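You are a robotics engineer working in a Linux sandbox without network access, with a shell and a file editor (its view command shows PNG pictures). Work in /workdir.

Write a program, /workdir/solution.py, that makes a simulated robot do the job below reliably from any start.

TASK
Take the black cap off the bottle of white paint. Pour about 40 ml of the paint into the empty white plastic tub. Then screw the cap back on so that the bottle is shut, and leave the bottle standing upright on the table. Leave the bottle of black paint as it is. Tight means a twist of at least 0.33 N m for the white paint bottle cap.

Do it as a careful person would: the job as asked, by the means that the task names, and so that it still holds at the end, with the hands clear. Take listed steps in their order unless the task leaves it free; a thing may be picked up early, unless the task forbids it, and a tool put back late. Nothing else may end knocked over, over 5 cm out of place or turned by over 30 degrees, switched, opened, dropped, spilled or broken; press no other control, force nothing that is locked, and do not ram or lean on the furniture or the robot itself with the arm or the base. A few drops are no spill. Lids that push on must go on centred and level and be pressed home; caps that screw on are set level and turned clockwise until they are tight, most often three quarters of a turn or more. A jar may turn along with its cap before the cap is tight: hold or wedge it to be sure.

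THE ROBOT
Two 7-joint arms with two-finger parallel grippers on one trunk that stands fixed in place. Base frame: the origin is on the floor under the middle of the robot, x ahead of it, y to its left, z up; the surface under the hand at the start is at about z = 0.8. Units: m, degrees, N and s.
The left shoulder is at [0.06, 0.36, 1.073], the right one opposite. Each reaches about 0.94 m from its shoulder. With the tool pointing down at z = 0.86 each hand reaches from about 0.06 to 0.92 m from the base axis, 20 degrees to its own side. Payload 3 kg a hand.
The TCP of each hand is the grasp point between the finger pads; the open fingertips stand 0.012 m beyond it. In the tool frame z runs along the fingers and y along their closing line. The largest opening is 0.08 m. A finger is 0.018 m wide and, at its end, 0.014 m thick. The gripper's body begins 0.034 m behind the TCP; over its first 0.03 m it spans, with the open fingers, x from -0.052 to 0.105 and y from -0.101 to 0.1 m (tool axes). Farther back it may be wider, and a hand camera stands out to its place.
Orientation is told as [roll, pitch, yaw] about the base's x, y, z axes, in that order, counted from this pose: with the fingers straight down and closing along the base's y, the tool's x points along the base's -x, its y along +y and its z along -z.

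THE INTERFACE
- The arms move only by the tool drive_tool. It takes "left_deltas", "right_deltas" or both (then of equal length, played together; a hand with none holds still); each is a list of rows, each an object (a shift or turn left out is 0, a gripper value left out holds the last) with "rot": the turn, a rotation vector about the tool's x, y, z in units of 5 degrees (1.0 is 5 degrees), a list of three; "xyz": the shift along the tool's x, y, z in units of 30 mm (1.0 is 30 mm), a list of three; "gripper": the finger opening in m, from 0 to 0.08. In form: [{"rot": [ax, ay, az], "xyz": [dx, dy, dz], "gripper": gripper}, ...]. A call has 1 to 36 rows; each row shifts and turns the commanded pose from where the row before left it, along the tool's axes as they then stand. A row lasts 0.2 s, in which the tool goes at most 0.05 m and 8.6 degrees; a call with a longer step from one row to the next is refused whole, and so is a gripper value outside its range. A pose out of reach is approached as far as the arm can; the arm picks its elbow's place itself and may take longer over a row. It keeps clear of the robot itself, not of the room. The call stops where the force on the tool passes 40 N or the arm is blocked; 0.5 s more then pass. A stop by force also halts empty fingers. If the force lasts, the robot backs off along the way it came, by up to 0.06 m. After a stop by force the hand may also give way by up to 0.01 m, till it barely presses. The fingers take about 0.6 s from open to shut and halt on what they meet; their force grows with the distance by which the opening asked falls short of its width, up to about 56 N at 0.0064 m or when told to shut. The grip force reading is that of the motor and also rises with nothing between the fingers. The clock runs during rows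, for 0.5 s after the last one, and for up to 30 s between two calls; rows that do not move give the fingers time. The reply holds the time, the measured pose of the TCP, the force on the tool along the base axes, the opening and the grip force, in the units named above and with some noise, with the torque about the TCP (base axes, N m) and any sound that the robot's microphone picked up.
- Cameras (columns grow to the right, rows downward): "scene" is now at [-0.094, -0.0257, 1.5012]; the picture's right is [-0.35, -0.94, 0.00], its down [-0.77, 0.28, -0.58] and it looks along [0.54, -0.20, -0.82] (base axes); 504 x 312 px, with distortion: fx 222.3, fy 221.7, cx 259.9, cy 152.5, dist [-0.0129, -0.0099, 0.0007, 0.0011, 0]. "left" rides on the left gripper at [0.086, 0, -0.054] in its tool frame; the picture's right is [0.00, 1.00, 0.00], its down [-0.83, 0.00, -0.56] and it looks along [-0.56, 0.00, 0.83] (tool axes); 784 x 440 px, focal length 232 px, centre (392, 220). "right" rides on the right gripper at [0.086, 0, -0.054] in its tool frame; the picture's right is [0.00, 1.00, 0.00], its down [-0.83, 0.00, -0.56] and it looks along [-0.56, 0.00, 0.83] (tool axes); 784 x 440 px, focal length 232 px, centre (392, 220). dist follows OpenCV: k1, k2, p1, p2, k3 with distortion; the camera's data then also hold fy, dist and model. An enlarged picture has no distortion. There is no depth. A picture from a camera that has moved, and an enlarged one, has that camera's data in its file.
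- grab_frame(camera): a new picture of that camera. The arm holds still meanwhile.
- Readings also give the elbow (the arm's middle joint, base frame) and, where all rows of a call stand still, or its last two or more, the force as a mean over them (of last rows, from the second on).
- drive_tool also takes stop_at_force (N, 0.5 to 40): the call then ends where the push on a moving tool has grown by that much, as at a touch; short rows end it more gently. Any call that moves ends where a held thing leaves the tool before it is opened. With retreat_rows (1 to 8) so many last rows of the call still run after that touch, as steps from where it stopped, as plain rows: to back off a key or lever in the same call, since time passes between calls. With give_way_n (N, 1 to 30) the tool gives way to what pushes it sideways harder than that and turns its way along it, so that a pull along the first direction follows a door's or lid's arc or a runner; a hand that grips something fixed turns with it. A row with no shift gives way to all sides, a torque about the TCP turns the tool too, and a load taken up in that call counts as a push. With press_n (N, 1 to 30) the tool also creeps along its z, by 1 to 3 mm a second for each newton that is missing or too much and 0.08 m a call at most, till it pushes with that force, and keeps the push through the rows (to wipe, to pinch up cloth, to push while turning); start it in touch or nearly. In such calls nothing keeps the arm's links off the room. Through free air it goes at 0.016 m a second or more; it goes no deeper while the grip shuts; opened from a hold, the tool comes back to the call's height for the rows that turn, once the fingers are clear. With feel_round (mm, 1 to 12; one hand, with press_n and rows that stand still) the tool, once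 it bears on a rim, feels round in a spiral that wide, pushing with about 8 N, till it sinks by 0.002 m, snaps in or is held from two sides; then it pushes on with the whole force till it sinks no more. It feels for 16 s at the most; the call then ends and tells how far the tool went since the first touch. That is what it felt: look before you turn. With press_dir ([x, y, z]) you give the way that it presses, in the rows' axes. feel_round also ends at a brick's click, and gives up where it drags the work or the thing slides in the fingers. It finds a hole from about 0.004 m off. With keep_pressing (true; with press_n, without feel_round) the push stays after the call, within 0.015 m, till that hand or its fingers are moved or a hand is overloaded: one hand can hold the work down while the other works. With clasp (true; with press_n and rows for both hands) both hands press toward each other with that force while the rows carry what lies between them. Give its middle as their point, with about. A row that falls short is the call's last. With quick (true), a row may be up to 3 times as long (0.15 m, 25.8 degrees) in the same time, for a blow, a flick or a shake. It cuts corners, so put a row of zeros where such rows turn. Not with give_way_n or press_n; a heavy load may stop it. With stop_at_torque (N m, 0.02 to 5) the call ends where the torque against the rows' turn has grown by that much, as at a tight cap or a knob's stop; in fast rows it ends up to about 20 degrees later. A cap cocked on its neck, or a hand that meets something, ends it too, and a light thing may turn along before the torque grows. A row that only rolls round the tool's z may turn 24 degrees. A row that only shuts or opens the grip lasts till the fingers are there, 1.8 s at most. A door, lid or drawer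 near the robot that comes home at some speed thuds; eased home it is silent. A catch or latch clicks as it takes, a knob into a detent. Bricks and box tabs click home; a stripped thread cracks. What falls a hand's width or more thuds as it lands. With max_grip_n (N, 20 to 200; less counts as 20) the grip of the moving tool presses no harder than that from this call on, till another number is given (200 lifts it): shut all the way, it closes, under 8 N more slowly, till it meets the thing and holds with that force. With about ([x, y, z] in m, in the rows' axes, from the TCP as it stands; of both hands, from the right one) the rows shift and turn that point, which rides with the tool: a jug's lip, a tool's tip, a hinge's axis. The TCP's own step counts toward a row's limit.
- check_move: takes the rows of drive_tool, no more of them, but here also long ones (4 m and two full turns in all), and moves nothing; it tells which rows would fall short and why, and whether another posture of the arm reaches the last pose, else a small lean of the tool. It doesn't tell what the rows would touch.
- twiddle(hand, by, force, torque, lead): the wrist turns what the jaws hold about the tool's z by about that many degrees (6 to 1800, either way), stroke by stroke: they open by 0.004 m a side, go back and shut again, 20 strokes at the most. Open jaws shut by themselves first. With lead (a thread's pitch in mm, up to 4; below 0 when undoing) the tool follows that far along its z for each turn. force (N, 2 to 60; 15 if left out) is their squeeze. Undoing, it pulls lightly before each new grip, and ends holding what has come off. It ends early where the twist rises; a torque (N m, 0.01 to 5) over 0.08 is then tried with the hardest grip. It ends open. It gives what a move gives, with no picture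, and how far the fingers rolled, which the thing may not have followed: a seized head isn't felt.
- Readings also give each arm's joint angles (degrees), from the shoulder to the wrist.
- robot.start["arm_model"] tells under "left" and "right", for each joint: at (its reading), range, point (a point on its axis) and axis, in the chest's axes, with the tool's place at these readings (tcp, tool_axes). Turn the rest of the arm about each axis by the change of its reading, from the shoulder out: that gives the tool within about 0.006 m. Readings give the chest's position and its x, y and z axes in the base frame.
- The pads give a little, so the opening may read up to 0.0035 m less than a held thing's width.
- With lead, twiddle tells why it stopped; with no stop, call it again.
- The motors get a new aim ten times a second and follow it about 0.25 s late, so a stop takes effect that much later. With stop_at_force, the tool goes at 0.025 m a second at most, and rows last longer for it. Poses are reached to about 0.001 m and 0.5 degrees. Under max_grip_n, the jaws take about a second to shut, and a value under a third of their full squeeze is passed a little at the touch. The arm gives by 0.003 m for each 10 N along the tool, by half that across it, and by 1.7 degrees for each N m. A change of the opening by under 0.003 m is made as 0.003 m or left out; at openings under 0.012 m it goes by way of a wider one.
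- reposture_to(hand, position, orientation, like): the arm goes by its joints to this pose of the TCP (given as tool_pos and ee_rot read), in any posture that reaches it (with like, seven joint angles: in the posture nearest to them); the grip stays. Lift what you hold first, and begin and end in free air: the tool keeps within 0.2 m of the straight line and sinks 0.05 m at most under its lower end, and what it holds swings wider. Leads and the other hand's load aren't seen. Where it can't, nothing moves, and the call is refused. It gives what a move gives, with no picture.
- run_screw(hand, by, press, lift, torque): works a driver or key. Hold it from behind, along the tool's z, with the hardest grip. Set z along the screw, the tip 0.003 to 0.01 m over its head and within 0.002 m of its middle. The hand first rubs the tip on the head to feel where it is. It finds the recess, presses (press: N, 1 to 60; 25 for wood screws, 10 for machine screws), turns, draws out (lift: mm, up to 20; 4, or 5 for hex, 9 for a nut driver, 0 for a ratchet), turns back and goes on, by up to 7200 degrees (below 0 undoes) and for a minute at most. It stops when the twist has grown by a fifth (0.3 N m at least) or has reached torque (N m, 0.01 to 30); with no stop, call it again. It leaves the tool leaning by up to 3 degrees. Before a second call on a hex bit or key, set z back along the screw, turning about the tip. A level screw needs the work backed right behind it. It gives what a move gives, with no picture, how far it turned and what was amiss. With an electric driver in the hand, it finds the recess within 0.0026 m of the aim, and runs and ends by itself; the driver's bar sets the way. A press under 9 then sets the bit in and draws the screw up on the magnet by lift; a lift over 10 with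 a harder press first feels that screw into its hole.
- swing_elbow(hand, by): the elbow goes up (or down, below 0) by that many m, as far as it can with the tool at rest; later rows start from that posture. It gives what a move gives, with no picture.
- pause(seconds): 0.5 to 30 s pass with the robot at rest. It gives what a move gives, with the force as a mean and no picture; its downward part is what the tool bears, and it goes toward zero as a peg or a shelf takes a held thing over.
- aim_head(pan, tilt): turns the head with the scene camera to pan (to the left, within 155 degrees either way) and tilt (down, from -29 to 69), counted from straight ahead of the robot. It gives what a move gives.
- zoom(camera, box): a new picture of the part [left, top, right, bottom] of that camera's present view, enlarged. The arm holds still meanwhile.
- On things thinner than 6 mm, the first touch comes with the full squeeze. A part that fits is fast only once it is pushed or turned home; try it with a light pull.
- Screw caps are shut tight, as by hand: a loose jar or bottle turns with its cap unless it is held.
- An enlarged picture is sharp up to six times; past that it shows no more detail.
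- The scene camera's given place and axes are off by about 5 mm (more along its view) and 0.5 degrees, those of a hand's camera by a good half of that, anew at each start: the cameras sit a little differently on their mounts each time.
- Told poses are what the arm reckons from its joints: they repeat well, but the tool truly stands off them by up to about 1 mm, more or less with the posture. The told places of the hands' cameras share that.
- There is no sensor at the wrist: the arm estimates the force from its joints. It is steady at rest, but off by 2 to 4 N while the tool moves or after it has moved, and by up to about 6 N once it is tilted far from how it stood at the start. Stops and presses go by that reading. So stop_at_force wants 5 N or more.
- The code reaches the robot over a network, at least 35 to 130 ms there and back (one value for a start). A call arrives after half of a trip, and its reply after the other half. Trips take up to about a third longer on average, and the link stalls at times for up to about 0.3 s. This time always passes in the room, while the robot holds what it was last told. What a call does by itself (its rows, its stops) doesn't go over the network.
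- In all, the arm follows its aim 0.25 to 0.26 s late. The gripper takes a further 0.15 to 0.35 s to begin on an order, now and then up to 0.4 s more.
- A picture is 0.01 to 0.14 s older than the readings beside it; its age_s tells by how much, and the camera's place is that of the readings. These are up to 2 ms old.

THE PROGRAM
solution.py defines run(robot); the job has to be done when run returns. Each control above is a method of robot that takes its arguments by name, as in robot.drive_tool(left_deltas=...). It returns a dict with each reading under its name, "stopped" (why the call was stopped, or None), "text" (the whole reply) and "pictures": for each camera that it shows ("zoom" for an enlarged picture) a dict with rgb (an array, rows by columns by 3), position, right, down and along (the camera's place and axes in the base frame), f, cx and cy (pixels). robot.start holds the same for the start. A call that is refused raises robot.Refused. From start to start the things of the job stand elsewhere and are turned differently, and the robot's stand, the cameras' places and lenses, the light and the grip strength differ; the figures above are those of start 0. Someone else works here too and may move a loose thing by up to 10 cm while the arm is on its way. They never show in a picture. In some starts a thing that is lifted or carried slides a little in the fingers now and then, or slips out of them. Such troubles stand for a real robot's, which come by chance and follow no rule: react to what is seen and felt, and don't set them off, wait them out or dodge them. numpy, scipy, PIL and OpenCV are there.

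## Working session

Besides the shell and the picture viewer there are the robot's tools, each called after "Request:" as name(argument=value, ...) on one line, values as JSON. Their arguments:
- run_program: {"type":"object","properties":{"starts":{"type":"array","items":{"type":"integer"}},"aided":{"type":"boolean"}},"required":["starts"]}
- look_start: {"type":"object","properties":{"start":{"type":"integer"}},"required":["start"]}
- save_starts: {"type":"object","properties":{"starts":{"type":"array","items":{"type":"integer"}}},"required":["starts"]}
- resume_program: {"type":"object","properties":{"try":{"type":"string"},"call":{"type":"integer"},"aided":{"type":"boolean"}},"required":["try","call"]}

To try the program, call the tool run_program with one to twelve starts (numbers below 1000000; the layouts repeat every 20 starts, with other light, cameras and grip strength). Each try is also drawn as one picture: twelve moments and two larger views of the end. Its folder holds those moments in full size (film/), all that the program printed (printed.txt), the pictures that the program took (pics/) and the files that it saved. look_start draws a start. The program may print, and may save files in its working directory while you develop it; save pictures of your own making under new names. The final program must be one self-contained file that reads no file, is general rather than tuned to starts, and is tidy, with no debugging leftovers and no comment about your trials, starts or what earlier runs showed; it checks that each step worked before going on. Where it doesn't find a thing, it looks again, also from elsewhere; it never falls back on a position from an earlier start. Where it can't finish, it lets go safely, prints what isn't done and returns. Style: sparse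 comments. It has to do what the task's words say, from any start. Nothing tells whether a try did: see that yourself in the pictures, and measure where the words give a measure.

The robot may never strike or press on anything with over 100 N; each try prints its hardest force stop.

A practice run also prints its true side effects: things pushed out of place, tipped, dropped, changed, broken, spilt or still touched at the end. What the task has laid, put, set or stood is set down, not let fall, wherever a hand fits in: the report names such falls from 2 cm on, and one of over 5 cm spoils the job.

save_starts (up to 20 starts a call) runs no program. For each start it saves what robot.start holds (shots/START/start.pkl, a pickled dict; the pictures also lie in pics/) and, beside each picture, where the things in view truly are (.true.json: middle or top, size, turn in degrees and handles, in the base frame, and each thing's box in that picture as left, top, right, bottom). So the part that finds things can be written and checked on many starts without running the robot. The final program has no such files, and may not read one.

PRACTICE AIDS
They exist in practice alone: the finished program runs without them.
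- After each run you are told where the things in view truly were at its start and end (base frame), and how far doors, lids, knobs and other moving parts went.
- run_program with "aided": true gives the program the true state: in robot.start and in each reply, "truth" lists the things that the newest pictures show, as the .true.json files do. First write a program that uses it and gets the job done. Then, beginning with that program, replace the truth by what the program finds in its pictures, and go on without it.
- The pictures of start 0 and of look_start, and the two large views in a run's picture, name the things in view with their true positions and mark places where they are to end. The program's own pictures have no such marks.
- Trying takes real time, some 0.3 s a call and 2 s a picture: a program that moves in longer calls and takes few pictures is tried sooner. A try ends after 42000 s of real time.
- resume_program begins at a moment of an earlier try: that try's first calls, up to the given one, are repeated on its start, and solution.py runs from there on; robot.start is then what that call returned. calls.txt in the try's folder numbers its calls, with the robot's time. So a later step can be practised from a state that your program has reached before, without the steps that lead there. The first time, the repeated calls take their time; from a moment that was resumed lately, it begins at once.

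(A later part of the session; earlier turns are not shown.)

```bash
cd /workdir; for s in 107 110 111 112 113 114 115 116 117 118 119; do echo "== $s"; sed -n '/^pour/,$p' runs/019_start$s/log.txt | grep -e "call" -e ^tighten -e "^grip (left 0 35" -e "^locate" -e "grip (left 0.06" | sed 's/drive_tool//; s/ w 0\.0[0-9]* 0\.0[0-9]*//; s/stopped in row.*/STOP/' | cut -c1-175; done | head -190
```

```text
== 107
locate_ring (70) -> None | t 228.2 tle/r [-18   0   0] t1 y135 cap/l [1 1 4] t0 y70 L [ 500.2    0.  1208.3] yaw 70 F [0.1, 0.9, -0.4] Tz -0.08 -0.5 
   call 164  ['stop_at_force'] t 234.4 tle/r [-18   0   0] t1 y135 cap/l [2 1 5] t1 y70 L [ 501.3    2.5 1177.4] yaw 70 F [0.3, 0.2, 1.0] Tz 0.07 -0.66 STOP
   call 165  ['press_n', 'stop_at_torque'] t 242.2 tle/r [-17   0  -1] t1 y135 cap/l [ 0 -1  5] t1 y-107 L [ 500.9    2.3 1174.8] yaw -107 F [0.5, -1.4, 4.6] Tz -0.07 -0.73  
   call 166  ['press_n', 'stop_at_torque'] t 246.5 tle/r [-17   0   0] t1 y134 cap/l [-1  1  5] t1 y169 L [ 500.8    2.4 1174. ] yaw -191 F [0.0, 0.7, 0.3] Tz -0.05 -0.79 STOP
   call 167  [] t 247.3 tle/r [-17   0   0] t1 y134 cap/l [-1  1  5] t1 y166 L [ 500.9    2.2 1173.8] yaw -194 F [0.3, -0.1, -1.5] Tz 0.58 -1.33  
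tighten (0.51) -> 0.82 | t 247.3 tle/r [-17   0   0] t1 y134 cap/l [-1  1  5] t1 y166 L [ 500.9    2.2 1173.8] yaw -194 F [0.3, -0.1, -1.5] Tz 0.58 -1.33 
grip (left 0.06) -> 0.0603 | t 248.5 tle/r [-18   0   0] t1 y134 L [ 500.7    2.3 1173.9] yaw -195 F [0.0, 1.6, -0.7] Tz -0.1 -0.72 
locate_ring (-180) -> None | t 255.1 tle/r [-17   0   0] t1 y134 L [ 501.2    2.1 1207.4] yaw -180 F [-0.3, 0.5, -0.4] Tz 0.04 -0.59 
grip (left 0 35) -> 0.03 | t 258.9 tle/r [-17   0   0] t1 y134 cap/l [-1  1  5] t1 y167 L [ 501.1    2.3 1174.1] yaw -180 F [0.2, 0.1, 0.6] Tz -0.09 -0.62 
   call 182  ['stop_at_force'] t 272.4 tle/l [ 0  2 79] t1 y134 cap/l [0 1 5] t1 y167 L [602.3 281.1 957.1] yaw -180 F [0.7, 1.6, 1.4] Tz 0.03 -0.74 STOP
grip (left 0.06) -> 0.0598 | t 273.5 L [602.3 281.1 957. ] yaw -180 F [0.7, 1.4, 1.3] Tz -0.05 -0.74 
== 110
locate_ring (70) -> None | t 261.4 tle/r [-17   0  -1] t3 y-16 cap/l [0 0 6] t0 y-83 L [ 500.9   -5.1 1208.6] yaw 70 F [1.5, 1.1, -3.2] Tz -0.09 -0.02 
   call 181  ['stop_at_force'] t 266.4 tle/r [-17   0  -1] t2 y-16 cap/l [-1  0  6] t2 y-84 L [ 499.7   -4.7 1176.6] yaw 70 F [0.4, 0.9, 2.4] Tz 0.11 0.08 STOP
   call 182  ['press_n', 'stop_at_torque'] t 274.3 tle/r [-17   0  -2] t1 y-16 cap/l [0 0 5] t1 y99 L [ 499.9   -4.5 1173.4] yaw -107 F [0.4, 3.0, 4.6] Tz 0.07 0.18  
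   call 183  ['press_n', 'stop_at_torque'] t 279.8 tle/r [-17   0  -1] t1 y-16 cap/l [0 0 5] t1 y12 L [ 500.3   -3.6 1172.8] yaw -194 F [0.1, 0.7, -1.3] Tz 0.08 0.22 STOP
   call 184  [] t 281.2 tle/r [-16   0  -2] t1 y-17 cap/l [1 0 5] t1 y9 L [ 500.4   -3.7 1173.2] yaw -197 F [-1.6, 1.5, -0.4] Tz 0.76 -0.43  
   call 185  [] t 282.1 tle/r [-17   0  -2] t1 y-17 cap/l [0 0 6] t1 y5 L [ 500.6   -3.8 1172.6] yaw -201 F [0.2, 1.3, -0.3] Tz 0.69 -0.35  
   call 186  [] t 282.9 tle/r [-17   0  -1] t1 y-18 cap/l [ 0 -1  5] t1 y3 L [ 500.4   -3.5 1172.4] yaw -204 F [1.2, -1.8, -1.9] Tz 1.32 -0.99  
tighten (0.02) -> 0.97 | t 282.9 tle/r [-17   0  -1] t1 y-18 cap/l [ 0 -1  5] t1 y3 L [ 500.4   -3.5 1172.4] yaw -204 F [1.2, -1.8, -1.9] Tz 1.32 -0.99 
grip (left 0.06) -> 0.0602 | t 284.1 tle/r [-17   0  -1] t2 y-16 L [ 500.6   -3.5 1172.4] yaw -206 F [1.1, 0.2, -2.1] Tz 0.19 0.24 
locate_ring (-180) -> None | t 291.3 tle/r [-17   0  -1] t2 y-17 L [ 499.6   -4.7 1207.2] yaw -180 F [-0.8, 0.3, -2.2] Tz 0.08 0.11 
grip (left 0 35) -> 0.0298 | t 296.2 tle/r [-17   0  -2] t1 y-17 cap/l [1 0 6] t1 y5 L [ 500.    -3.6 1173.1] yaw -180 F [1.8, 0.1, 0.1] Tz 0.12 0.07 
   call 202  ['stop_at_force'] t 310.5 tle/l [ 1 -3 79] t2 y-17 cap/l [ 0 -1  6] t2 y5 L [603.6 169.5 957.8] yaw -180 F [0.9, -1.0, -1.6] Tz -0.01 0.1 STOP
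grip (left 0.06) -> 0.0598 | t 311.9 L [603.5 169.4 957.8] yaw -180 F [-0.1, -1.6, -1.3] Tz -0.04 0.09 
== 111
locate_ring (70) -> None | t 368.2 tle/r [-17   0   1] t0 y-176 cap/l [0 0 4] t0 y124 L [ 500.8   -0.6 1208.4] yaw 70 F [0.9, 2.9, -0.7] Tz -0.09 -0.35 
   call 268  ['stop_at_force'] t 374.8 tle/r [-18   0   1] t0 y-175 cap/l [0 1 5] t0 y123 L [ 500.4    0.4 1177. ] yaw 70 F [0.8, 1.0, 1.4] Tz -0.09 -0.33 STOP
   call 269  ['press_n', 'stop_at_torque'] t 382.6 tle/r [-18  -1   1] t0 y-175 cap/l [0 0 5] t0 y-57 L [ 501.     0.9 1174.2] yaw -110 F [0.0, 3.0, 4.6] Tz -0.14 -0.31  
   call 270  ['press_n', 'stop_at_torque'] t 387.4 tle/r [-18   0   1] t0 y-176 cap/l [0 0 4] t0 y-142 L [ 501.1    0.7 1173.4] yaw -195 F [0.5, 2.2, 2.5] Tz -0.14 -0.32 STOP
   call 271  [] t 388.6 tle/r [-18   0   1] t0 y-177 cap/l [-1  0  4] t0 y-145 L [ 501.6    0.9 1173.3] yaw -198 F [0.6, 1.2, 0.9] Tz 0.42 -0.89  
   call 272  [] t 389.4 tle/r [-18   0   1] t0 y-177 cap/l [-1  0  4] t0 y-150 L [ 501.6    0.9 1173.3] yaw -203 F [0.7, 1.7, 1.3] Tz 0.52 -0.91  
   call 273  [] t 390.7 tle/r [-18   0   0] t0 y-180 cap/l [0 0 5] t0 y-153 L [ 501.     0.8 1173.2] yaw -207 F [0.8, 2.7, 1.0] Tz 1.15 -1.42  
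tighten (0.33) -> 1.09 | t 390.7 tle/r [-18   0   0] t0 y-180 cap/l [0 0 5] t0 y-153 L [ 501.     0.8 1173.2] yaw -207 F [0.8, 2.7, 1.0] Tz 1.15 -1.42 
grip (left 0.06) -> 0.0602 | t 392.1 tle/r [-18   1   1] t0 y-178 L [ 501.     0.7 1173.1] yaw -207 F [1.1, 2.5, 1.0] Tz -0.08 -0.31 
locate_ring (-180) -> None | t 399.1 tle/r [-18   1   1] t0 y-178 L [ 500.5    0.6 1208.6] yaw -179 F [0.5, 1.4, 0.2] Tz -0.08 -0.35 
grip (left 0 35) -> 0.0297 | t 402.9 tle/r [-17   1   0] t0 y-178 cap/l [-1  0  5] t0 y-150 L [ 500.8    0.4 1173.4] yaw -180 F [0.2, 2.0, -0.1] Tz -0.12 -0.41 
   call 288  ['stop_at_force'] t 415.1 tle/l [-1  0 79] t1 y-178 cap/l [0 0 4] t1 y-150 L [449.1  14.1 956.5] yaw -180 F [0.9, 1.4, 0.6] Tz -0.11 -0.21 STOP
grip (left 0.06) -> 0.0598 | t 416.3 L [448.2  14.4 956.5] yaw -180 F [0.8, 1.2, 0.1] Tz -0.12 -0.21 
== 112
locate_ring (70) -> None | t 235.8 tle/r [-16  -1   1] t0 y-136 cap/l [-1  0  5] t0 y148 L [ 500.6   -0.4 1207.3] yaw 70 F [1.4, -0.5, 0.3] Tz 0.01 -0.04 
   call 170  ['stop_at_force'] t 240.7 tle/r [-17  -1   0] t0 y-136 cap/l [-1 -1  6] t0 y148 L [ 500.3   -1.3 1177. ] yaw 70 F [0.7, 0.6, 2.4] Tz -0.05 0.04 STOP
   call 171  ['press_n', 'stop_at_torque'] t 250.5 tle/r [-16  -1   0] t0 y-136 cap/l [0 0 5] t0 y-32 L [ 500.3   -1.1 1174.1] yaw -110 F [-0.1, -0.2, 5.2] Tz -0.04 -0.06  
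   call 172  ['press_n', 'stop_at_torque'] t 255.2 tle/r [-16  -1   0] t0 y-137 cap/l [ 1 -1  5] t0 y-114 L [ 500.4   -1.4 1173.2] yaw -192 F [0.1, 1.8, 3.1] Tz -0.07 0.1 STOP
   call 173  [] t 256.1 tle/r [-16   0   0] t0 y-137 cap/l [0 0 5] t0 y-117 L [ 500.6   -1.3 1173.1] yaw -195 F [2.7, 1.4, 0.0] Tz 0.54 -0.65  
   call 174  [] t 256.8 tle/r [-16   0   0] t0 y-137 cap/l [0 0 5] t0 y-121 L [ 500.8   -1.3 1173.2] yaw -199 F [1.2, -0.5, 1.5] Tz 0.73 -0.66  
   call 175  [] t 257.7 tle/r [-16   0   1] t0 y-137 cap/l [ 0 -1  5] t0 y-125 L [ 500.6   -1.6 1173. ] yaw -203 F [4.6, -0.5, 1.1] Tz 0.87 -0.85  
tighten (0.03) -> 0.82 | t 257.7 tle/r [-16   0   1] t0 y-137 cap/l [ 0 -1  5] t0 y-125 L [ 500.6   -1.6 1173. ] yaw -203 F [4.6, -0.5, 1.1] Tz 0.87 -0.85 
grip (left 0.06) -> 0.0603 | t 258.9 tle/r [-17  -1   0] t0 y-136 L [ 500.4   -1.4 1173.2] yaw -204 F [0.3, 0.9, 0.0] Tz 0.1 0.01 
locate_ring (-180) -> None | t 265.8 tle/r [-16  -1   0] t0 y-136 L [ 499.7   -1.2 1208. ] yaw -180 F [1.5, -0.8, 2.1] Tz 0.05 -0.06 
grip (left 0 35) -> 0.0296 | t 270.3 tle/r [-17  -1   1] t0 y-136 cap/l [ 0 -1  6] t0 y-124 L [ 501.1   -1.8 1173.1] yaw -180 F [1.8, 1.2, 0.8] Tz 0.1 -0.06 
   call 191  ['stop_at_force'] t 282.3 tle/l [-1 -1 79] t0 y-136 cap/l [ 0 -1  5] t0 y-123 L [463.4  66.2 957.3] yaw -180 F [2.1, 0.4, 0.3] Tz 0.17 -0.09 STOP
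grip (left 0.06) -> 0.0597 | t 283.7 L [462.4  66.6 957.4] yaw -180 F [1.5, -0.2, -0.7] Tz 0.13 -0.1 
== 113
locate_ring (70) -> None | t 278.2 tle/r [-16  -1   1] t0 y-18 cap/l [-1 -1  6] t0 y-83 L [ 500.2    0.5 1208.7] yaw 70 F [-1.2, 1.0, 1.5] Tz 0.05 0.06 
   call 192  ['stop_at_force'] t 284.6 tle/r [-16   0   1] t0 y-18 cap/l [-1 -1  6] t0 y-84 L [ 500.    -1.1 1177.9] yaw 70 F [-2.0, 1.2, 3.8] Tz 0.06 -0.11 STOP
   call 193  ['press_n', 'stop_at_torque'] t 292.5 tle/r [-16   0   0] t0 y-18 cap/l [-1  1  6] t0 y96 L [ 500.5    0.1 1175.5] yaw -110 F [0.5, 3.0, 4.2] Tz -0.11 0.07  
   call 194  ['press_n', 'stop_at_torque'] t 297.7 tle/r [-16   0   1] t0 y-18 cap/l [0 0 6] t0 y18 L [ 501.    -0.4 1175. ] yaw -188 F [-0.8, 0.8, 0.9] Tz 0.0 0.18 STOP
   call 195  [] t 298.5 tle/r [-16   0   1] t0 y-19 cap/l [0 0 6] t0 y15 L [ 501.1   -0.4 1175.1] yaw -191 F [0.1, 0.5, -1.5] Tz 0.37 -0.44  
   call 196  [] t 299.4 tle/r [-16   0   1] t0 y-18 cap/l [0 0 6] t0 y11 L [ 501.2   -0.3 1175.1] yaw -195 F [-0.1, 0.2, -0.6] Tz 0.62 -0.53  
   call 197  [] t 300.2 tle/r [-17   0   1] t0 y-19 cap/l [0 0 6] t0 y7 L [ 501.2   -0.3 1175.3] yaw -199 F [-1.3, 0.7, 0.6] Tz 0.66 -0.58  
   call 198  [] t 301.3 tle/r [-16   0   0] t0 y-19 cap/l [-1  0  6] t0 y3 L [ 500.6   -0.3 1175.1] yaw -203 F [-0.1, -0.4, -1.4] Tz 0.87 -1.06  
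tighten (-0.06) -> 1.12 | t 301.3 tle/r [-16   0   0] t0 y-19 cap/l [-1  0  6] t0 y3 L [ 500.6   -0.3 1175.1] yaw -203 F [-0.1, -0.4, -1.4] Tz 0.87 -1.06 
grip (left 0.06) -> 0.0604 | t 302.7 tle/r [-16  -1   1] t0 y-18 L [ 500.8   -0.4 1174.9] yaw -203 F [-0.9, 1.4, 0.2] Tz 0.04 -0.08 
locate_ring (-180) -> None | t 309.9 tle/r [-16  -1   1] t0 y-19 L [ 500.3   -0.4 1208.7] yaw -180 F [-0.3, 2.6, 0.8] Tz 0.18 -0.11 
grip (left 0 35) -> 0.0297 | t 314.8 tle/r [-16  -1   1] t0 y-19 cap/l [1 0 4] t0 y4 L [ 500.5    0.2 1173.5] yaw -180 F [0.3, 1.6, 2.7] Tz -0.02 -0.16 
   call 214  ['stop_at_force'] t 328.1 tle/l [ 0  0 79] t0 y-18 cap/l [0 0 5] t0 y5 L [530.7 -52.  956.7] yaw -180 F [-0.3, 1.2, 1.6] Tz 0.0 -0.02 STOP
grip (left 0.06) -> 0.0597 | t 330.1 L [530.9 -51.1 955.7] yaw -180 F [-0.7, 1.4, 1.9] Tz 0.17 -0.02 
== 114
locate_ring (70) -> None | t 267.2 tle/r [-18   0   1] t0 y-26 cap/l [0 0 5] t0 y-86 L [ 499.4    0.6 1208.1] yaw 71 F [0.5, -0.7, -0.8] Tz -0.01 0.7 
   call 184  ['stop_at_force'] t 274.0 tle/r [-18   0   0] t0 y-26 cap/l [0 0 5] t0 y-86 L [ 501.2    1.3 1177.9] yaw 70 F [0.5, 0.5, 1.2] Tz -0.06 0.56 STOP
   call 185  ['press_n', 'stop_at_torque'] t 282.2 tle/r [-18   0   1] t0 y-26 cap/l [0 0 5] t0 y94 L [ 501.     1.1 1175. ] yaw -110 F [-1.0, 0.1, 4.1] Tz 0.04 0.54  
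   call 186  ['press_n', 'stop_at_torque'] t 286.7 tle/r [-17   0   1] t0 y-27 cap/l [0 0 5] t0 y9 L [ 501.5    1.3 1173.6] yaw -194 F [-0.9, 1.0, 0.1] Tz -0.07 0.82 STOP
   call 187  [] t 287.7 tle/r [-17   0   1] t0 y-28 cap/l [0 0 5] t0 y6 L [ 501.9    1.4 1173.6] yaw -198 F [-0.6, 0.7, 1.4] Tz 0.59 -0.28  
tighten (-0.67) -> 0.95 | t 287.7 tle/r [-17   0   1] t0 y-28 cap/l [0 0 5] t0 y6 L [ 501.9    1.4 1173.6] yaw -198 F [-0.6, 0.7, 1.4] Tz 0.59 -0.28 
grip (left 0.06) -> 0.0605 | t 288.9 tle/r [-17   0   1] t0 y-27 L [ 501.6    1.  1173.8] yaw -198 F [-0.7, 0.7, 0.4] Tz 0.0 0.47 
locate_ring (-180) -> None | t 295.9 tle/r [-17   0   1] t0 y-27 L [ 500.4    1.6 1209.2] yaw -180 F [0.1, 1.9, 0.1] Tz 0.01 0.57 
grip (left 0 35) -> 0.0298 | t 301.0 tle/r [-17   0   1] t0 y-27 cap/l [0 0 6] t0 y7 L [ 501.3    0.9 1174.8] yaw -180 F [0.3, 0.3, 0.5] Tz 0.03 0.54 
   call 203  ['stop_at_force'] t 314.4 tle/l [ 0  0 79] t0 y-27 cap/l [0 0 5] t0 y7 L [473.2 168.8 957.3] yaw -180 F [-0.3, 0.2, 1.0] Tz -0.02 0.46 STOP
grip (left 0.06) -> 0.0598 | t 315.6 L [473.3 168.8 957.3] yaw -180 F [-0.2, 0.1, 0.9] Tz -0.02 0.47 
== 115
locate_ring (70) -> None | t 227.7 tle/r [-14   0   1] t0 y77 cap/l [1 0 4] t0 y22 L [ 499.4    0.7 1209.1] yaw 70 F [0.3, 0.1, 0.6] Tz -0.09 0.21 
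   call 160  ['stop_at_force'] t 233.1 tle/r [-13   1   0] t0 y77 cap/l [1 0 4] t0 y22 L [ 501.4   -0.4 1182.1] yaw 70 F [0.6, -1.2, 0.7] Tz 0.01 0.45 STOP
   call 161  ['press_n', 'feel_round'] t 241.1 tle/r [-13   0   1] t1 y78 cap/l [0 0 5] t1 y21 L [ 501.6    2.3 1170.5] yaw 70 F [-0.4, -0.3, 1.0] Tz 0.14 0.5 STOP
   call 162  ['press_n', 'stop_at_torque'] t 248.9 tle/r [-13   0   1] t1 y77 cap/l [2 0 4] t1 y-159 L [ 501.5    0.6 1167.6] yaw -110 F [-1.9, -3.1, 4.9] Tz -0.02 0.31  
   call 163  ['press_n', 'stop_at_torque'] t 253.6 tle/r [-13   0   0] t1 y77 cap/l [1 0 4] t1 y116 L [ 501.7    0.9 1167.2] yaw -195 F [0.8, -1.5, 0.9] Tz -0.39 0.57 STOP
   call 164  [] t 254.6 tle/r [-14   0   1] t1 y76 cap/l [ 1 -1  4] t1 y113 L [ 501.6    0.7 1167.4] yaw -198 F [-0.3, -0.5, 0.2] Tz 0.6 -0.42  
tighten (-0.34) -> 0.76 | t 254.6 tle/r [-14   0   1] t1 y76 cap/l [ 1 -1  4] t1 y113 L [ 501.6    0.7 1167.4] yaw -198 F [-0.3, -0.5, 0.2] Tz 0.6 -0.42 
grip (left 0.06) -> 0.0605 | t 256.1 tle/r [-13   1   1] t1 y76 L [ 501.6    0.8 1167.5] yaw -198 F [1.0, -0.3, 0.0] Tz 0.03 0.45 
locate_ring (-180) -> None | t 262.9 tle/r [-14   0   1] t1 y76 L [ 500.8    0.9 1204.8] yaw -180 F [1.4, -0.8, -0.4] Tz -0.13 0.51 
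grip (left 0 35) -> 0.0301 | t 267.0 tle/r [-14   1   1] t1 y76 cap/l [-1  0  5] t1 y114 L [ 502.8    0.9 1167.9] yaw -180 F [-0.4, -0.6, 0.2] Tz -0.16 0.49 
   call 179  ['stop_at_force'] t 280.4 tle/l [-10   0  77] t7 y77 cap/l [-1 -1  4] t7 y115 L [635.9 182.3 957.5] yaw -180 F [0.9, -0.8, -1.9] Tz -0.05 0.38 STOP
grip (left 0.06) -> 0.0598 | t 281.6 L [635.1 182.3 957.5] yaw -180 F [1.2, -0.4, 0.2] Tz -0.09 0.37 
== 116
locate_ring (70) -> None | t 249.2 tle/r [-17   1  -1] t0 y-72 cap/l [1 0 5] t0 y-130 L [ 500.4   -0.2 1209.1] yaw 70 F [1.5, -0.4, 1.4] Tz -0.01 0.36 
   call 175  ['stop_at_force'] t 253.2 tle/r [-18   1  -1] t0 y-72 cap/l [1 1 5] t0 y-131 L [ 499.8   -1.5 1188.1] yaw 70 F [0.4, -0.1, 2.1] Tz 0.06 0.3 STOP
   call 176  ['press_n', 'feel_round'] t 260.4 tle/r [-18   1   0] t1 y-73 cap/l [1 1 5] t1 y-131 L [ 498.8   -0.6 1177. ] yaw 70 F [-0.1, -1.5, 0.8] Tz -0.09 0.37 STOP
   call 177  ['press_n', 'stop_at_torque'] t 269.0 tle/r [-18   1   0] t0 y-73 cap/l [1 0 6] t1 y49 L [ 498.4   -1.5 1173.6] yaw -110 F [1.7, 0.4, 7.0] Tz 0.07 0.25  
   call 178  ['press_n', 'stop_at_torque'] t 273.5 tle/r [-18   0   1] t0 y-75 cap/l [1 0 5] t0 y-37 L [ 499.1    0.  1173.2] yaw -197 F [1.2, -2.0, 1.4] Tz -0.22 0.54 STOP
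   call 179  [] t 274.6 tle/r [-18   1   1] t0 y-76 cap/l [1 0 5] t0 y-40 L [ 499.2    0.  1173.1] yaw -200 F [0.6, -1.6, 0.6] Tz 0.59 -0.25  
   call 180  [] t 275.4 tle/r [-18   1   0] t0 y-76 cap/l [0 0 6] t0 y-45 L [ 499.6    0.3 1172.5] yaw -204 F [0.1, -0.5, 0.1] Tz 0.55 -0.25  
   call 181  [] t 276.2 tle/r [-18   0   0] t1 y-77 cap/l [0 0 6] t1 y-47 L [ 498.6    0.3 1172.8] yaw -207 F [0.6, -1.9, 1.2] Tz 1.18 -0.81  
tighten (-0.29) -> 1.1 | t 276.2 tle/r [-18   0   0] t1 y-77 cap/l [0 0 6] t1 y-47 L [ 498.6    0.3 1172.8] yaw -207 F [0.6, -1.9, 1.2] Tz 1.18 -0.81 
grip (left 0.06) -> 0.0604 | t 277.4 tle/r [-18   0   0] t0 y-75 L [ 498.8    0.2 1173.2] yaw -208 F [-1.2, 0.1, 0.8] Tz 0.04 0.58 
locate_ring (-180) -> None | t 284.3 tle/r [-18   1   0] t0 y-76 L [ 499.2   -0.6 1209.2] yaw -180 F [-0.8, -2.2, 1.0] Tz 0.03 0.39 
grip (left 0 35) -> 0.0298 | t 289.0 tle/r [-18   1   0] t0 y-76 cap/l [0 1 5] t0 y-44 L [ 498.9   -0.5 1172.8] yaw -180 F [0.8, -0.3, 2.6] Tz 0.01 0.36 
   call 197  ['stop_at_force'] t 302.6 tle/l [ 0  1 78] t0 y-76 cap/l [0 1 4] t0 y-44 L [592.1 226.6 956.4] yaw -180 F [0.2, -1.2, 4.3] Tz -0.03 0.48 STOP
grip (left 0.06) -> 0.0598 | t 303.8 L [592.1 226.7 956.4] yaw -180 F [0.9, -1.7, 3.7] Tz -0.04 0.48 
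== 117
locate_ring (70) -> None | t 244.1 tle/r [-18   0   1] t0 y75 cap/l [-1  0  6] t0 y19 L [ 499.4   -0.7 1209. ] yaw 70 F [-0.5, -1.1, 1.8] Tz -0.04 -0.52 
   call 176  ['stop_at_force'] t 249.7 tle/r [-17   0   0] t0 y75 cap/l [-1  0  5] t0 y19 L [ 499.7   -0.6 1177.9] yaw 70 F [-0.5, -0.8, 1.2] Tz -0.01 -0.7 STOP
   call 177  ['press_n', 'stop_at_torque'] t 257.5 tle/r [-17   0   1] t0 y75 cap/l [-2  0  5] t0 y-161 L [ 499.8    0.4 1175.3] yaw -110 F [1.8, 1.5, 4.2] Tz 0.01 -0.43  
   call 178  ['press_n', 'stop_at_torque'] t 261.8 tle/r [-18   0   0] t0 y74 cap/l [-1  0  6] t0 y115 L [ 500.5    0.1 1174.9] yaw -194 F [-1.0, -0.5, 1.8] Tz -0.19 -0.53 STO
   call 179  [] t 262.7 tle/r [-18   0   0] t0 y73 cap/l [-1  1  6] t0 y112 L [ 500.5    0.2 1175.1] yaw -197 F [0.4, 0.9, 1.9] Tz 0.65 -1.28  
   call 180  [] t 263.5 tle/r [-17   0   0] t0 y74 cap/l [-1  0  6] t0 y108 L [ 500.8    0.2 1174.7] yaw -202 F [0.0, -0.5, 0.3] Tz 0.69 -1.29  
tighten (0.53) -> 0.76 | t 263.5 tle/r [-17   0   0] t0 y74 cap/l [-1  0  6] t0 y108 L [ 500.8    0.2 1174.7] yaw -202 F [0.0, -0.5, 0.3] Tz 0.69 -1.29 
grip (left 0.06) -> 0.0603 | t 264.7 tle/r [-18   0   1] t0 y74 L [ 499.7    0.4 1174.3] yaw -202 F [0.8, 0.0, -0.1] Tz 0.12 -0.59 
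locate_ring (-180) -> None | t 271.7 tle/r [-18   0   1] t0 y74 L [ 499.9   -0.3 1208.9] yaw -180 F [-0.6, -0.1, 0.4] Tz 0.06 -0.68 
grip (left 0 35) -> 0.0298 | t 276.3 tle/r [-18   1   1] t0 y74 cap/l [-1  1  5] t0 y108 L [ 499.6    0.6 1174.4] yaw -180 F [0.2, -0.5, 0.2] Tz -0.02 -0.74 
   call 196  ['stop_at_force'] t 289.2 tle/l [-1  1 79] t1 y74 cap/l [-1  0  5] t1 y109 L [367.2  36.9 956.9] yaw -180 F [-1.7, -0.1, 1.8] Tz 0.06 -0.33 STOP
grip (left 0.06) -> 0.0596 | t 290.4 L [367.1  38.  956.8] yaw -180 F [1.0, -1.2, 1.6] Tz 0.05 -0.31 
== 118
locate_ring (70) -> None | t 245.4 tle/r [-17   0   0] t0 y-172 cap/l [-1  0  5] t0 y121 L [ 499.5    0.3 1208.3] yaw 70 F [-0.2, -0.4, 0.1] Tz -0.03 0.1 
   call 182  ['stop_at_force'] t 251.5 tle/r [-17   1   0] t0 y-172 cap/l [-1  0  6] t0 y121 L [ 500.6    1.6 1176.9] yaw 70 F [-0.4, -2.1, -0.7] Tz 0.09 0.2 STOP
   call 183  ['press_n', 'stop_at_torque'] t 259.3 tle/r [-16   0   0] t0 y-172 cap/l [0 0 6] t0 y-56 L [ 500.2    1.7 1174.7] yaw -107 F [-2.4, -1.4, 4.7] Tz 0.04 0.09  
   call 184  ['press_n', 'stop_at_torque'] t 264.3 tle/r [-16   0   1] t0 y-172 cap/l [-1  0  5] t0 y-142 L [ 500.6    1.7 1173.1] yaw -193 F [-1.1, -0.5, 1.3] Tz -0.02 0.11 S
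   call 185  [] t 265.3 tle/r [-17   0   1] t1 y-173 cap/l [-1  0  6] t1 y-146 L [ 500.8    2.  1172.6] yaw -196 F [-1.1, -1.4, 0.3] Tz 0.78 -0.47  
   call 186  [] t 266.0 tle/r [-17   0   1] t1 y-173 cap/l [0 0 6] t1 y-150 L [ 500.9    2.1 1172.7] yaw -201 F [-0.5, -1.9, 0.2] Tz 0.7 -0.49  
   call 187  [] t 266.8 tle/r [-17   0   1] t1 y-174 cap/l [0 0 6] t1 y-153 L [ 501.1    2.1 1172.9] yaw -204 F [-0.3, -1.8, -0.5] Tz 1.16 -1.14  
tighten (-0.12) -> 1.26 | t 266.8 tle/r [-17   0   1] t1 y-174 cap/l [0 0 6] t1 y-153 L [ 501.1    2.1 1172.9] yaw -204 F [-0.3, -1.8, -0.5] Tz 1.16 -1.14 
grip (left 0.06) -> 0.0603 | t 268.0 tle/r [-17   0   1] t0 y-172 L [ 500.6    1.7 1173. ] yaw -205 F [-2.0, -0.4, -0.8] Tz -0.06 0.05 
locate_ring (-180) -> None | t 274.8 tle/r [-17   0   1] t0 y-172 L [ 500.7    1.  1208.2] yaw -180 F [-0.8, -1.4, -0.5] Tz 0.05 0.0 
grip (left 0 35) -> 0.0296 | t 278.8 tle/r [-17   0   1] t0 y-172 cap/l [0 0 6] t0 y-150 L [ 500.2    1.8 1172.9] yaw -180 F [-2.1, -0.9, -1.1] Tz 0.15 0.04 
   call 202  ['stop_at_force'] t 292.2 tle/l [ 0  0 79] t0 y-172 cap/l [0 0 5] t0 y-150 L [361.5 143.2 956.9] yaw -180 F [-1.2, -1.3, 0.7] Tz 0.14 -0.08 STOP
grip (left 0.06) -> 0.0596 | t 293.4 L [361.5 143.2 956.9] yaw -180 F [-1.6, -1.4, 0.7] Tz 0.14 -0.07 
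== 119
locate_ring (70) -> None | t 242.8 tle/r [-17   0   0] t0 y-10 cap/l [0 0 5] t0 y-59 L [ 500.1   -0.  1207.1] yaw 70 F [-0.3, -0.1, 0.2] Tz 0.21 0.14 
   call 179  ['stop_at_force'] t 248.9 tle/r [-17   0   0] t0 y-10 cap/l [0 0 5] t0 y-59 L [ 499.9    0.2 1176.2] yaw 70 F [0.6, 1.9, 4.1] Tz 0.04 0.11 STOP
   call 180  ['press_n', 'stop_at_torque'] t 256.7 tle/r [-16   0   1] t0 y-10 cap/l [0 0 5] t0 y124 L [ 499.6    0.8 1173.8] yaw -107 F [0.3, -0.4, 3.9] Tz 0.0 0.11  
   call 181  ['press_n', 'stop_at_torque'] t 261.0 tle/r [-16   0   1] t0 y-12 cap/l [0 0 5] t0 y39 L [ 499.9    0.8 1172.8] yaw -192 F [0.3, -0.2, 1.3] Tz -0.44 0.49 STOP
   call 182  [] t 262.0 tle/r [-16   0   1] t0 y-13 cap/l [0 0 5] t0 y36 L [ 500.1    1.1 1172.8] yaw -195 F [0.2, -0.4, 1.9] Tz 0.49 -0.47  
   call 183  [] t 262.8 tle/r [-17   0   1] t0 y-13 cap/l [0 0 6] t0 y31 L [ 500.4    1.1 1172.6] yaw -200 F [-0.1, -0.6, 1.6] Tz 0.48 -0.55  
   call 184  [] t 263.5 tle/r [-17   0   1] t1 y-13 cap/l [0 0 5] t1 y27 L [ 499.7    1.3 1172.3] yaw -204 F [0.4, -0.5, 1.2] Tz 0.58 -0.46  
   call 185  [] t 264.6 tle/r [-17   0   0] t0 y-15 cap/l [0 0 5] t0 y25 L [ 500.2    0.8 1172.5] yaw -207 F [0.6, -1.5, -1.1] Tz 1.13 -1.02  
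tighten (-0.17) -> 1.19 | t 264.6 tle/r [-17   0   0] t0 y-15 cap/l [0 0 5] t0 y25 L [ 500.2    0.8 1172.5] yaw -207 F [0.6, -1.5, -1.1] Tz 1.13 -1.02 
grip (left 0.06) -> 0.0603 | t 266.1 tle/r [-16   0   1] t1 y-16 L [ 500.1    0.8 1172.5] yaw -208 F [0.5, -0.8, -0.2] Tz 0.01 0.16 
locate_ring (-180) -> None | t 272.9 tle/r [-16   0   1] t1 y-16 L [ 499.7    0.6 1207.2] yaw -180 F [1.3, 1.1, 1.1] Tz 0.03 0.11 
grip (left 0 35) -> 0.0296 | t 276.6 tle/r [-16   0   1] t1 y-16 cap/l [1 0 5] t1 y25 L [ 499.1    1.6 1173.2] yaw -180 F [-0.1, -0.3, 1.4] Tz 0.08 0.19 
   call 200  ['stop_at_force'] t 290.5 tle/l [ 1  1 79] t1 y-16 cap/l [1 0 5] t1 y25 L [572.2 244.7 957.1] yaw -180 F [0.7, 0.6, 1.5] Tz 0.29 0.11 STOP
grip (left 0.06) -> 0.0594 | t 291.7 L [572.3 244.6 957.1] yaw -180 F [-0.4, 1.7, 1.3] Tz 0.1 0.14 
```

```bash
cd /workdir; ls; ls runs | tail -30; wc -l dev/*.py; cat dev/build.sh
```

```text
__pycache__
dev
pics
runs
shots
solution.py
start0
011_start7
012_start7
013_start3
014_start3
015_start3
016_start0
016_start9
017_start0
017_start9
018_start100
018_start101
018_start102
018_start103
018_start104
018_start105
018_start106
018_start107
018_start108
018_start109
019_start107
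019_start110
019_start111
019_start112
019_start113
019_start114
019_start115
019_start116
019_start117
019_start118
019_start119
  128 dev/a_geom.py
  132 dev/b_vis.py
   25 dev/b_vis0.py
   81 dev/base.py
  119 dev/c_body.py
   73 dev/d_plan.py
   28 dev/e1.py
   40 dev/e10.py
   23 dev/e11.py
   17 dev/e12.py
   26 dev/e2.py
   29 dev/e3.py
   31 dev/e4.py
   87 dev/e5.py
   70 dev/e6.py
   19 dev/e7.py
   70 dev/e8.py
   17 dev/e9.py
  306 dev/e_job.py
   17 dev/harness.py
   34 dev/kin.py
    9 dev/mont.py
   65 dev/spy.py
   18 dev/tools.py
    7 dev/truth.py
    9 dev/x1.py
 1480 total
#!/bin/bash
cd /workdir/dev; cat a_geom.py b_vis.py c_body.py d_plan.py e_job.py "$@" > ../solution.py; python3 -m py_compile ../solution.py && wc -l ../solution.py
```

```bash
cd /workdir; cat dev/a_geom.py dev/b_vis.py
```

```text
"""Uncap the white paint, pour about 40 ml into the tub, cap it and stand it on the table."""
import warnings

import cv2
import numpy as np
from scipy import ndimage, optimize, signal
from scipy.spatial.transform import Rotation

UP = np.array([0.0, 0.0, 1.0])
DOWNWARD = np.diag([-1.0, 1.0, -1.0])
CAMERA_IN_TOOL = np.array([0.086, 0.0, -0.054])

TABLE = 0.8
BOTTLE_R, NECK_R, MOUTH_H, TOP_H = 0.026, 0.013, 0.156, 0.159
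RING_R, RING_H, THREAD_LEAD = 0.015, 0.139, 0.0035
TUB_R, TUB_H, TUB_FLOOR_R = 0.054, 0.108, 0.0413
ML_PER_MM, FLOOR_COVERED_ML = 5.4, 22.0
TARGET_ML = 40.0
GRID_STEP = 0.004

BODY_GRIP_H, CAP_GRIP_H, SIGHT_H = 0.061, 0.156, 0.189
STATION = np.array([0.5, 0.0, 1.08])
PARKING = np.array([0.5, -0.42, 1.15])


class GiveUp(Exception):
    pass


# Geometry

def unit(v):
    v = np.asarray(v, float)
    return v / np.linalg.norm(v, axis=-1, keepdims=True)


def turn(axis, degrees):
    return Rotation.from_rotvec(unit(axis) * np.radians(degrees)).as_matrix()


def rotvec(R):
    return Rotation.from_matrix(R).as_rotvec()


def bearing(degrees):
    a = np.radians(degrees)
    return np.stack([np.cos(a), np.sin(a), np.zeros_like(a)], -1)


def at_height(xy, z):
    return np.array([xy[0], xy[1], z])


def apart(a, b):
    return float(np.hypot(a[0] - b[0], a[1] - b[1]))


def from_rpy(rpy):
    return Rotation.from_euler('xyz', rpy, degrees=True).as_matrix() @ DOWNWARD


def to_rpy(R):
    with warnings.catch_warnings():
        warnings.simplefilter('ignore')
        return Rotation.from_matrix(R @ DOWNWARD.T).as_euler('xyz', degrees=True).tolist()


def downward(yaw):
    return turn(UP, yaw) @ DOWNWARD


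def side_grip(heading, tilt=0.0):
    """Hand level along the heading with its camera below, then pitched down by the tilt."""
    return turn(UP, heading) @ turn([0, 1, 0], tilt - 90) @ DOWNWARD


class Arm:
    def __init__(self, start, hand):
        model = start['arm_model'][hand]
        axes, origin = np.array(start['chest axes'], float).T, np.array(start['chest position'])
        self.at = np.array(model['at'])
        self.low, self.high = np.array(model['range'], float).T
        self.points = np.array(model['point']) @ axes.T + origin
        self.axes = unit(np.array(model['axis']) @ axes.T)
        self.tcp = axes @ model['tcp'] + origin
        self.R = Rotation.from_matrix(axes @ np.array(model['tool_axes']).T).as_matrix()

    def forward(self, q):
        turns = Rotation.from_rotvec(self.axes * np.radians(q - self.at)[:, None]).as_matrix()
        R, t, points, axes = np.eye(3), np.zeros(3), [], []
        for point, axis, T in zip(self.points, self.axes, turns):
            points.append(R @ point + t)
            axes.append(R @ axis)
            t, R = t + R @ (point - T @ point), R @ T
        return R @ self.tcp + t, R @ self.R, np.array(points), np.array(axes)

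    def solve(self, p, R, q, margin=6.0):
        """Joint angles near q and well inside their ranges, or None."""
        q, span = np.array(q, float), self.high - self.low
        for k in range(40):
            here, turned, points, axes = self.forward(q)
            error = np.r_[p - here, 0.3 * rotvec(R @ turned.T)]
            if k >= 15 and np.linalg.norm(error) < 5e-4:
                return q
            J = np.r_[np.cross(axes, here - points).T, 0.3 * axes.T]
            inverse = J.T @ np.linalg.inv(J @ J.T + 1e-4 * np.eye(6))
            step = np.degrees(inverse @ error)
            if k < 15:
                off_middle = (2 * q - self.low - self.high) / span
                step -= (np.eye(7) - inverse @ J) @ (4000 * off_middle ** 3 / span)
            step *= min(1.0, 15 / (np.abs(step).max() + 1e-9))
            q = np.clip(q + step, self.low + margin, self.high - margin)
        return None

    def spheres(self, q):
        """Rough hull of forearm, wrist and hand: centres and radii."""
        p, R, joints, _ = self.forward(q)
        hand = np.array([[0, 0, -0.01, 0.03], [0.086, 0, -0.062, 0.03], [-0.035, 0, -0.06, 0.025],
                         [0, -0.07, -0.07, 0.04], [0, 0, -0.07, 0.04], [0, 0.07, -0.07, 0.04],
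                         [0, 0, -0.15, 0.06], [0, 0, -0.23, 0.06]])
        forearm = np.linspace(joints[5], joints[3], 6)
        return np.r_[p + hand[:, :3] @ R.T, forearm], np.r_[hand[:, 3], np.full(6, 0.075)]


def gap_between(a, b):
    return float((np.linalg.norm(a[0][:, None] - b[0], axis=-1) - a[1][:, None] - b[1]).min())


# Pictures

def project(picture, points):
    d = np.asarray(points, float) - picture['position']
    depth = np.maximum(d @ picture['along'], 1e-3)
    return np.stack([picture['cx'] + picture['f'] * (d @ picture['right']) / depth,
                     picture['cy'] + picture['f'] * (d @ picture['down']) / depth], -1)


def reader(picture, blur):
    """Function that gives the log brightness at points of the room, NaN outside the picture."""
    image = cv2.GaussianBlur(picture['rgb'].astype(np.float32).mean(2), (0, 0), blur)
    image = np.log(image + 0.04 * np.percentile(image, 90) + 1)

    def read(points):
        u, v = np.moveaxis(project(picture, points) - 0.5, -1, 0)
        return ndimage.map_coordinates(image, [v, u], order=1, cval=np.nan)
    return read


def grid(low, high, step):
    x, y = np.meshgrid(np.arange(low[0], high[0], step), np.arange(low[1], high[1], step), indexing='ij')
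    return np.stack([x, y, np.zeros_like(x)], -1)


def facing(picture, point):
    d = picture['position'] - point
    return np.degrees(np.arctan2(d[..., 1], d[..., 0]))


def bottle_probe(picture, places):
    read, front = reader(picture, 0.6), facing(picture, places)
    return lambda h, r, angles: np.array([read(places + (TABLE + h) * UP + r * bearing(front + a)) for a in angles])


def white_bottle_score(picture, places):
    """A black cap on a light body. Only the cap's side counts, as its top may shine."""
    probe = bottle_probe(picture, places)
    cap = probe(0.15, 0.0135, (-45, 0, 45)).max(0)
    shoulder = np.sort(probe(0.116, 0.023, (-60, -30, 0, 30, 60)), axis=0)[1]
    body = np.mean([probe(h, 0.025, (-45, 0, 45)) for h in (0.04, 0.07, 0.1)], axis=(0, 1))
    flanks = probe(0.138, 0.0215, (-85, 85)).min(0)
    return np.tanh(np.min([shoulder, body, flanks], axis=0) - cap)


def black_bottle_score(picture, places):
    """A light cap on a dark shoulder, free on its sides."""
    probe = bottle_probe(picture, places)
    cap = probe(0.159, 0.0105, range(0, 360, 60)).min(0)
    shoulder = probe(0.115, 0.023, (-65, -30, 0, 30, 65)).max(0)
    around = np.mean([probe(h, 0.034, (-90, 90)) for h in (0.08, 0.12)], axis=0).min(0)
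    return np.tanh(np.minimum(cap, around) - shoulder)


def tub_score(picture, places):
    """How well edges at the rim's height follow all parts of a circle of the tub's size."""
    step, pad = GRID_STEP / 2, 32
    fine = places[0, 0] + step * grid([-pad, -pad], 2 * np.array(places.shape[:2]) + pad, 1)
    dx, dy = np.gradient(reader(picture, 0.7)(fine + (TABLE + TUB_H) * UP))
    edges = np.nan_to_num(dx + 1j * dy)
    edges = edges ** 2 / (np.abs(edges) ** 2 + 0.02 ** 2)
    offsets = step * grid([-pad, -pad], [pad + 1, pad + 1], 1) @ [1, 1j, 0]
    ring, angle = np.exp(-0.5 * ((np.abs(offsets) - TUB_R) / 0.002) ** 2), np.angle(offsets)
    arcs = [ring * (np.floor(angle * 6 / np.pi) % 12 == k) for k in range(12)]
    votes = [signal.fftconvolve(edges, arc / arc.sum() * np.exp(-2j * angle), 'valid').real[::2, ::2] for arc in arcs]
    return 1.4 * np.sort(votes, axis=0)[1:8].mean(0)


def search(score, pictures, area, ruled_out=()):
    """The place in the area that the pictures, less one of several, agree on best, and its score."""
    places = grid(*area, GRID_STEP)
    votes = [ndimage.maximum_filter(np.nan_to_num(score(picture, places)).clip(0, 1), 3) for picture in pictures]
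    agreed = np.sqrt(np.sort(votes, axis=0)[-max(1, len(votes) - 1):]).mean(0) ** 2
    for place in ruled_out:
        agreed[np.linalg.norm(places[..., :2] - place[:2], axis=-1) < 0.015] = 0
    best = np.unravel_index(ndimage.gaussian_filter(agreed, 1).argmax(), agreed.shape)
    return places[best], float(agreed[best])


def fit_circle(picture, guess, radii, angles, reach, contrast):
    """Middle of the level circle whose outside differs most from its inside, and that contrast."""
    middle, spokes, radii = np.array(guess, float), bearing(angles), np.resize(radii, (len(angles), 1))
    pixel = np.linalg.norm(middle - picture['position']) / picture['f']
    for step in (reach / 12, reach / 48, reach / 192):
        gap = max(step, 2.5 * pixel)
        read = reader(picture, 0.5 * gap / pixel)
        tries = middle + step * grid([-12, -12], [13, 13], 1).reshape(-1, 1, 3)
        scores = contrast(np.nan_to_num(read(tries + (radii + gap) * spokes) - read(tries + (radii - gap) * spokes)))
        middle = tries[scores.mean(1).argmax(), 0]
    return middle, float(scores.mean(1).max())


def fit_ring(picture, guess, reach):
    """The black ring under the cap, by its edge on the white shoulder."""
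    angles = facing(picture, guess) + np.arange(-70, 71, 4)
    return fit_circle(picture, guess, RING_R, angles, reach, np.tanh)


def fit_rim(picture, tub, reach):
    radii = TUB_R + np.array([-0.001, 0, 0.001])
    return fit_circle(picture, at_height(tub, TABLE + TUB_H), radii, np.arange(0, 360, 1.5), reach,
                      lambda change: np.tanh(8 * np.abs(change)))


class Gauge:
    """Reads the paint in the tub, against a picture of the empty tub from the same side."""
    heights = np.arange(0.0, 0.035, 0.0001)

    def __init__(self, picture, rim):
        self.dry, slope = self.sample(picture, rim)
        self.floor_h = self.heights[slope[self.heights < 0.015].argmax()]

    def sample(self, picture, rim):
        """Brightness of the visible floor against the wall's, and its slope up the far wall."""
        away, base = facing(picture, rim) + 180, at_height(rim, TABLE)
        radii = TUB_FLOOR_R + (TUB_R - TUB_FLOOR_R) * self.heights / TUB_H
        wall = base + self.heights[:, None, None] * UP + radii[:, None, None] * bearing(away + np.arange(-55, 55, 0.6))
        profile = np.nanmedian(reader(picture, 0.5)(wall), axis=1)
        floor = grid((-0.012, -0.04), (0.04, 0.04), 0.001).reshape(-1, 3)
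        floor = floor[(np.linalg.norm(floor, axis=1) < 0.037) & (np.linalg.norm(floor - [0.037, 0, 0], axis=1) < 0.049)]
        light = reader(picture, 1.5)(base + 0.0075 * UP + floor @ turn(UP, away).T)
        return light - profile[-80:].mean(), ndimage.gaussian_filter1d(profile, 3, order=1)

    def read(self, picture, rim):
        light, slope = self.sample(picture, rim)
        covered = np.mean(light > self.dry + 0.35)
        if covered < 0.95:
            return FLOOR_COVERED_ML * covered
        level = self.heights[np.where(self.heights > self.floor_h, slope, 0).argmin()]
        return max(FLOOR_COVERED_ML, 1000 * ML_PER_MM * (level - self.floor_h))
```

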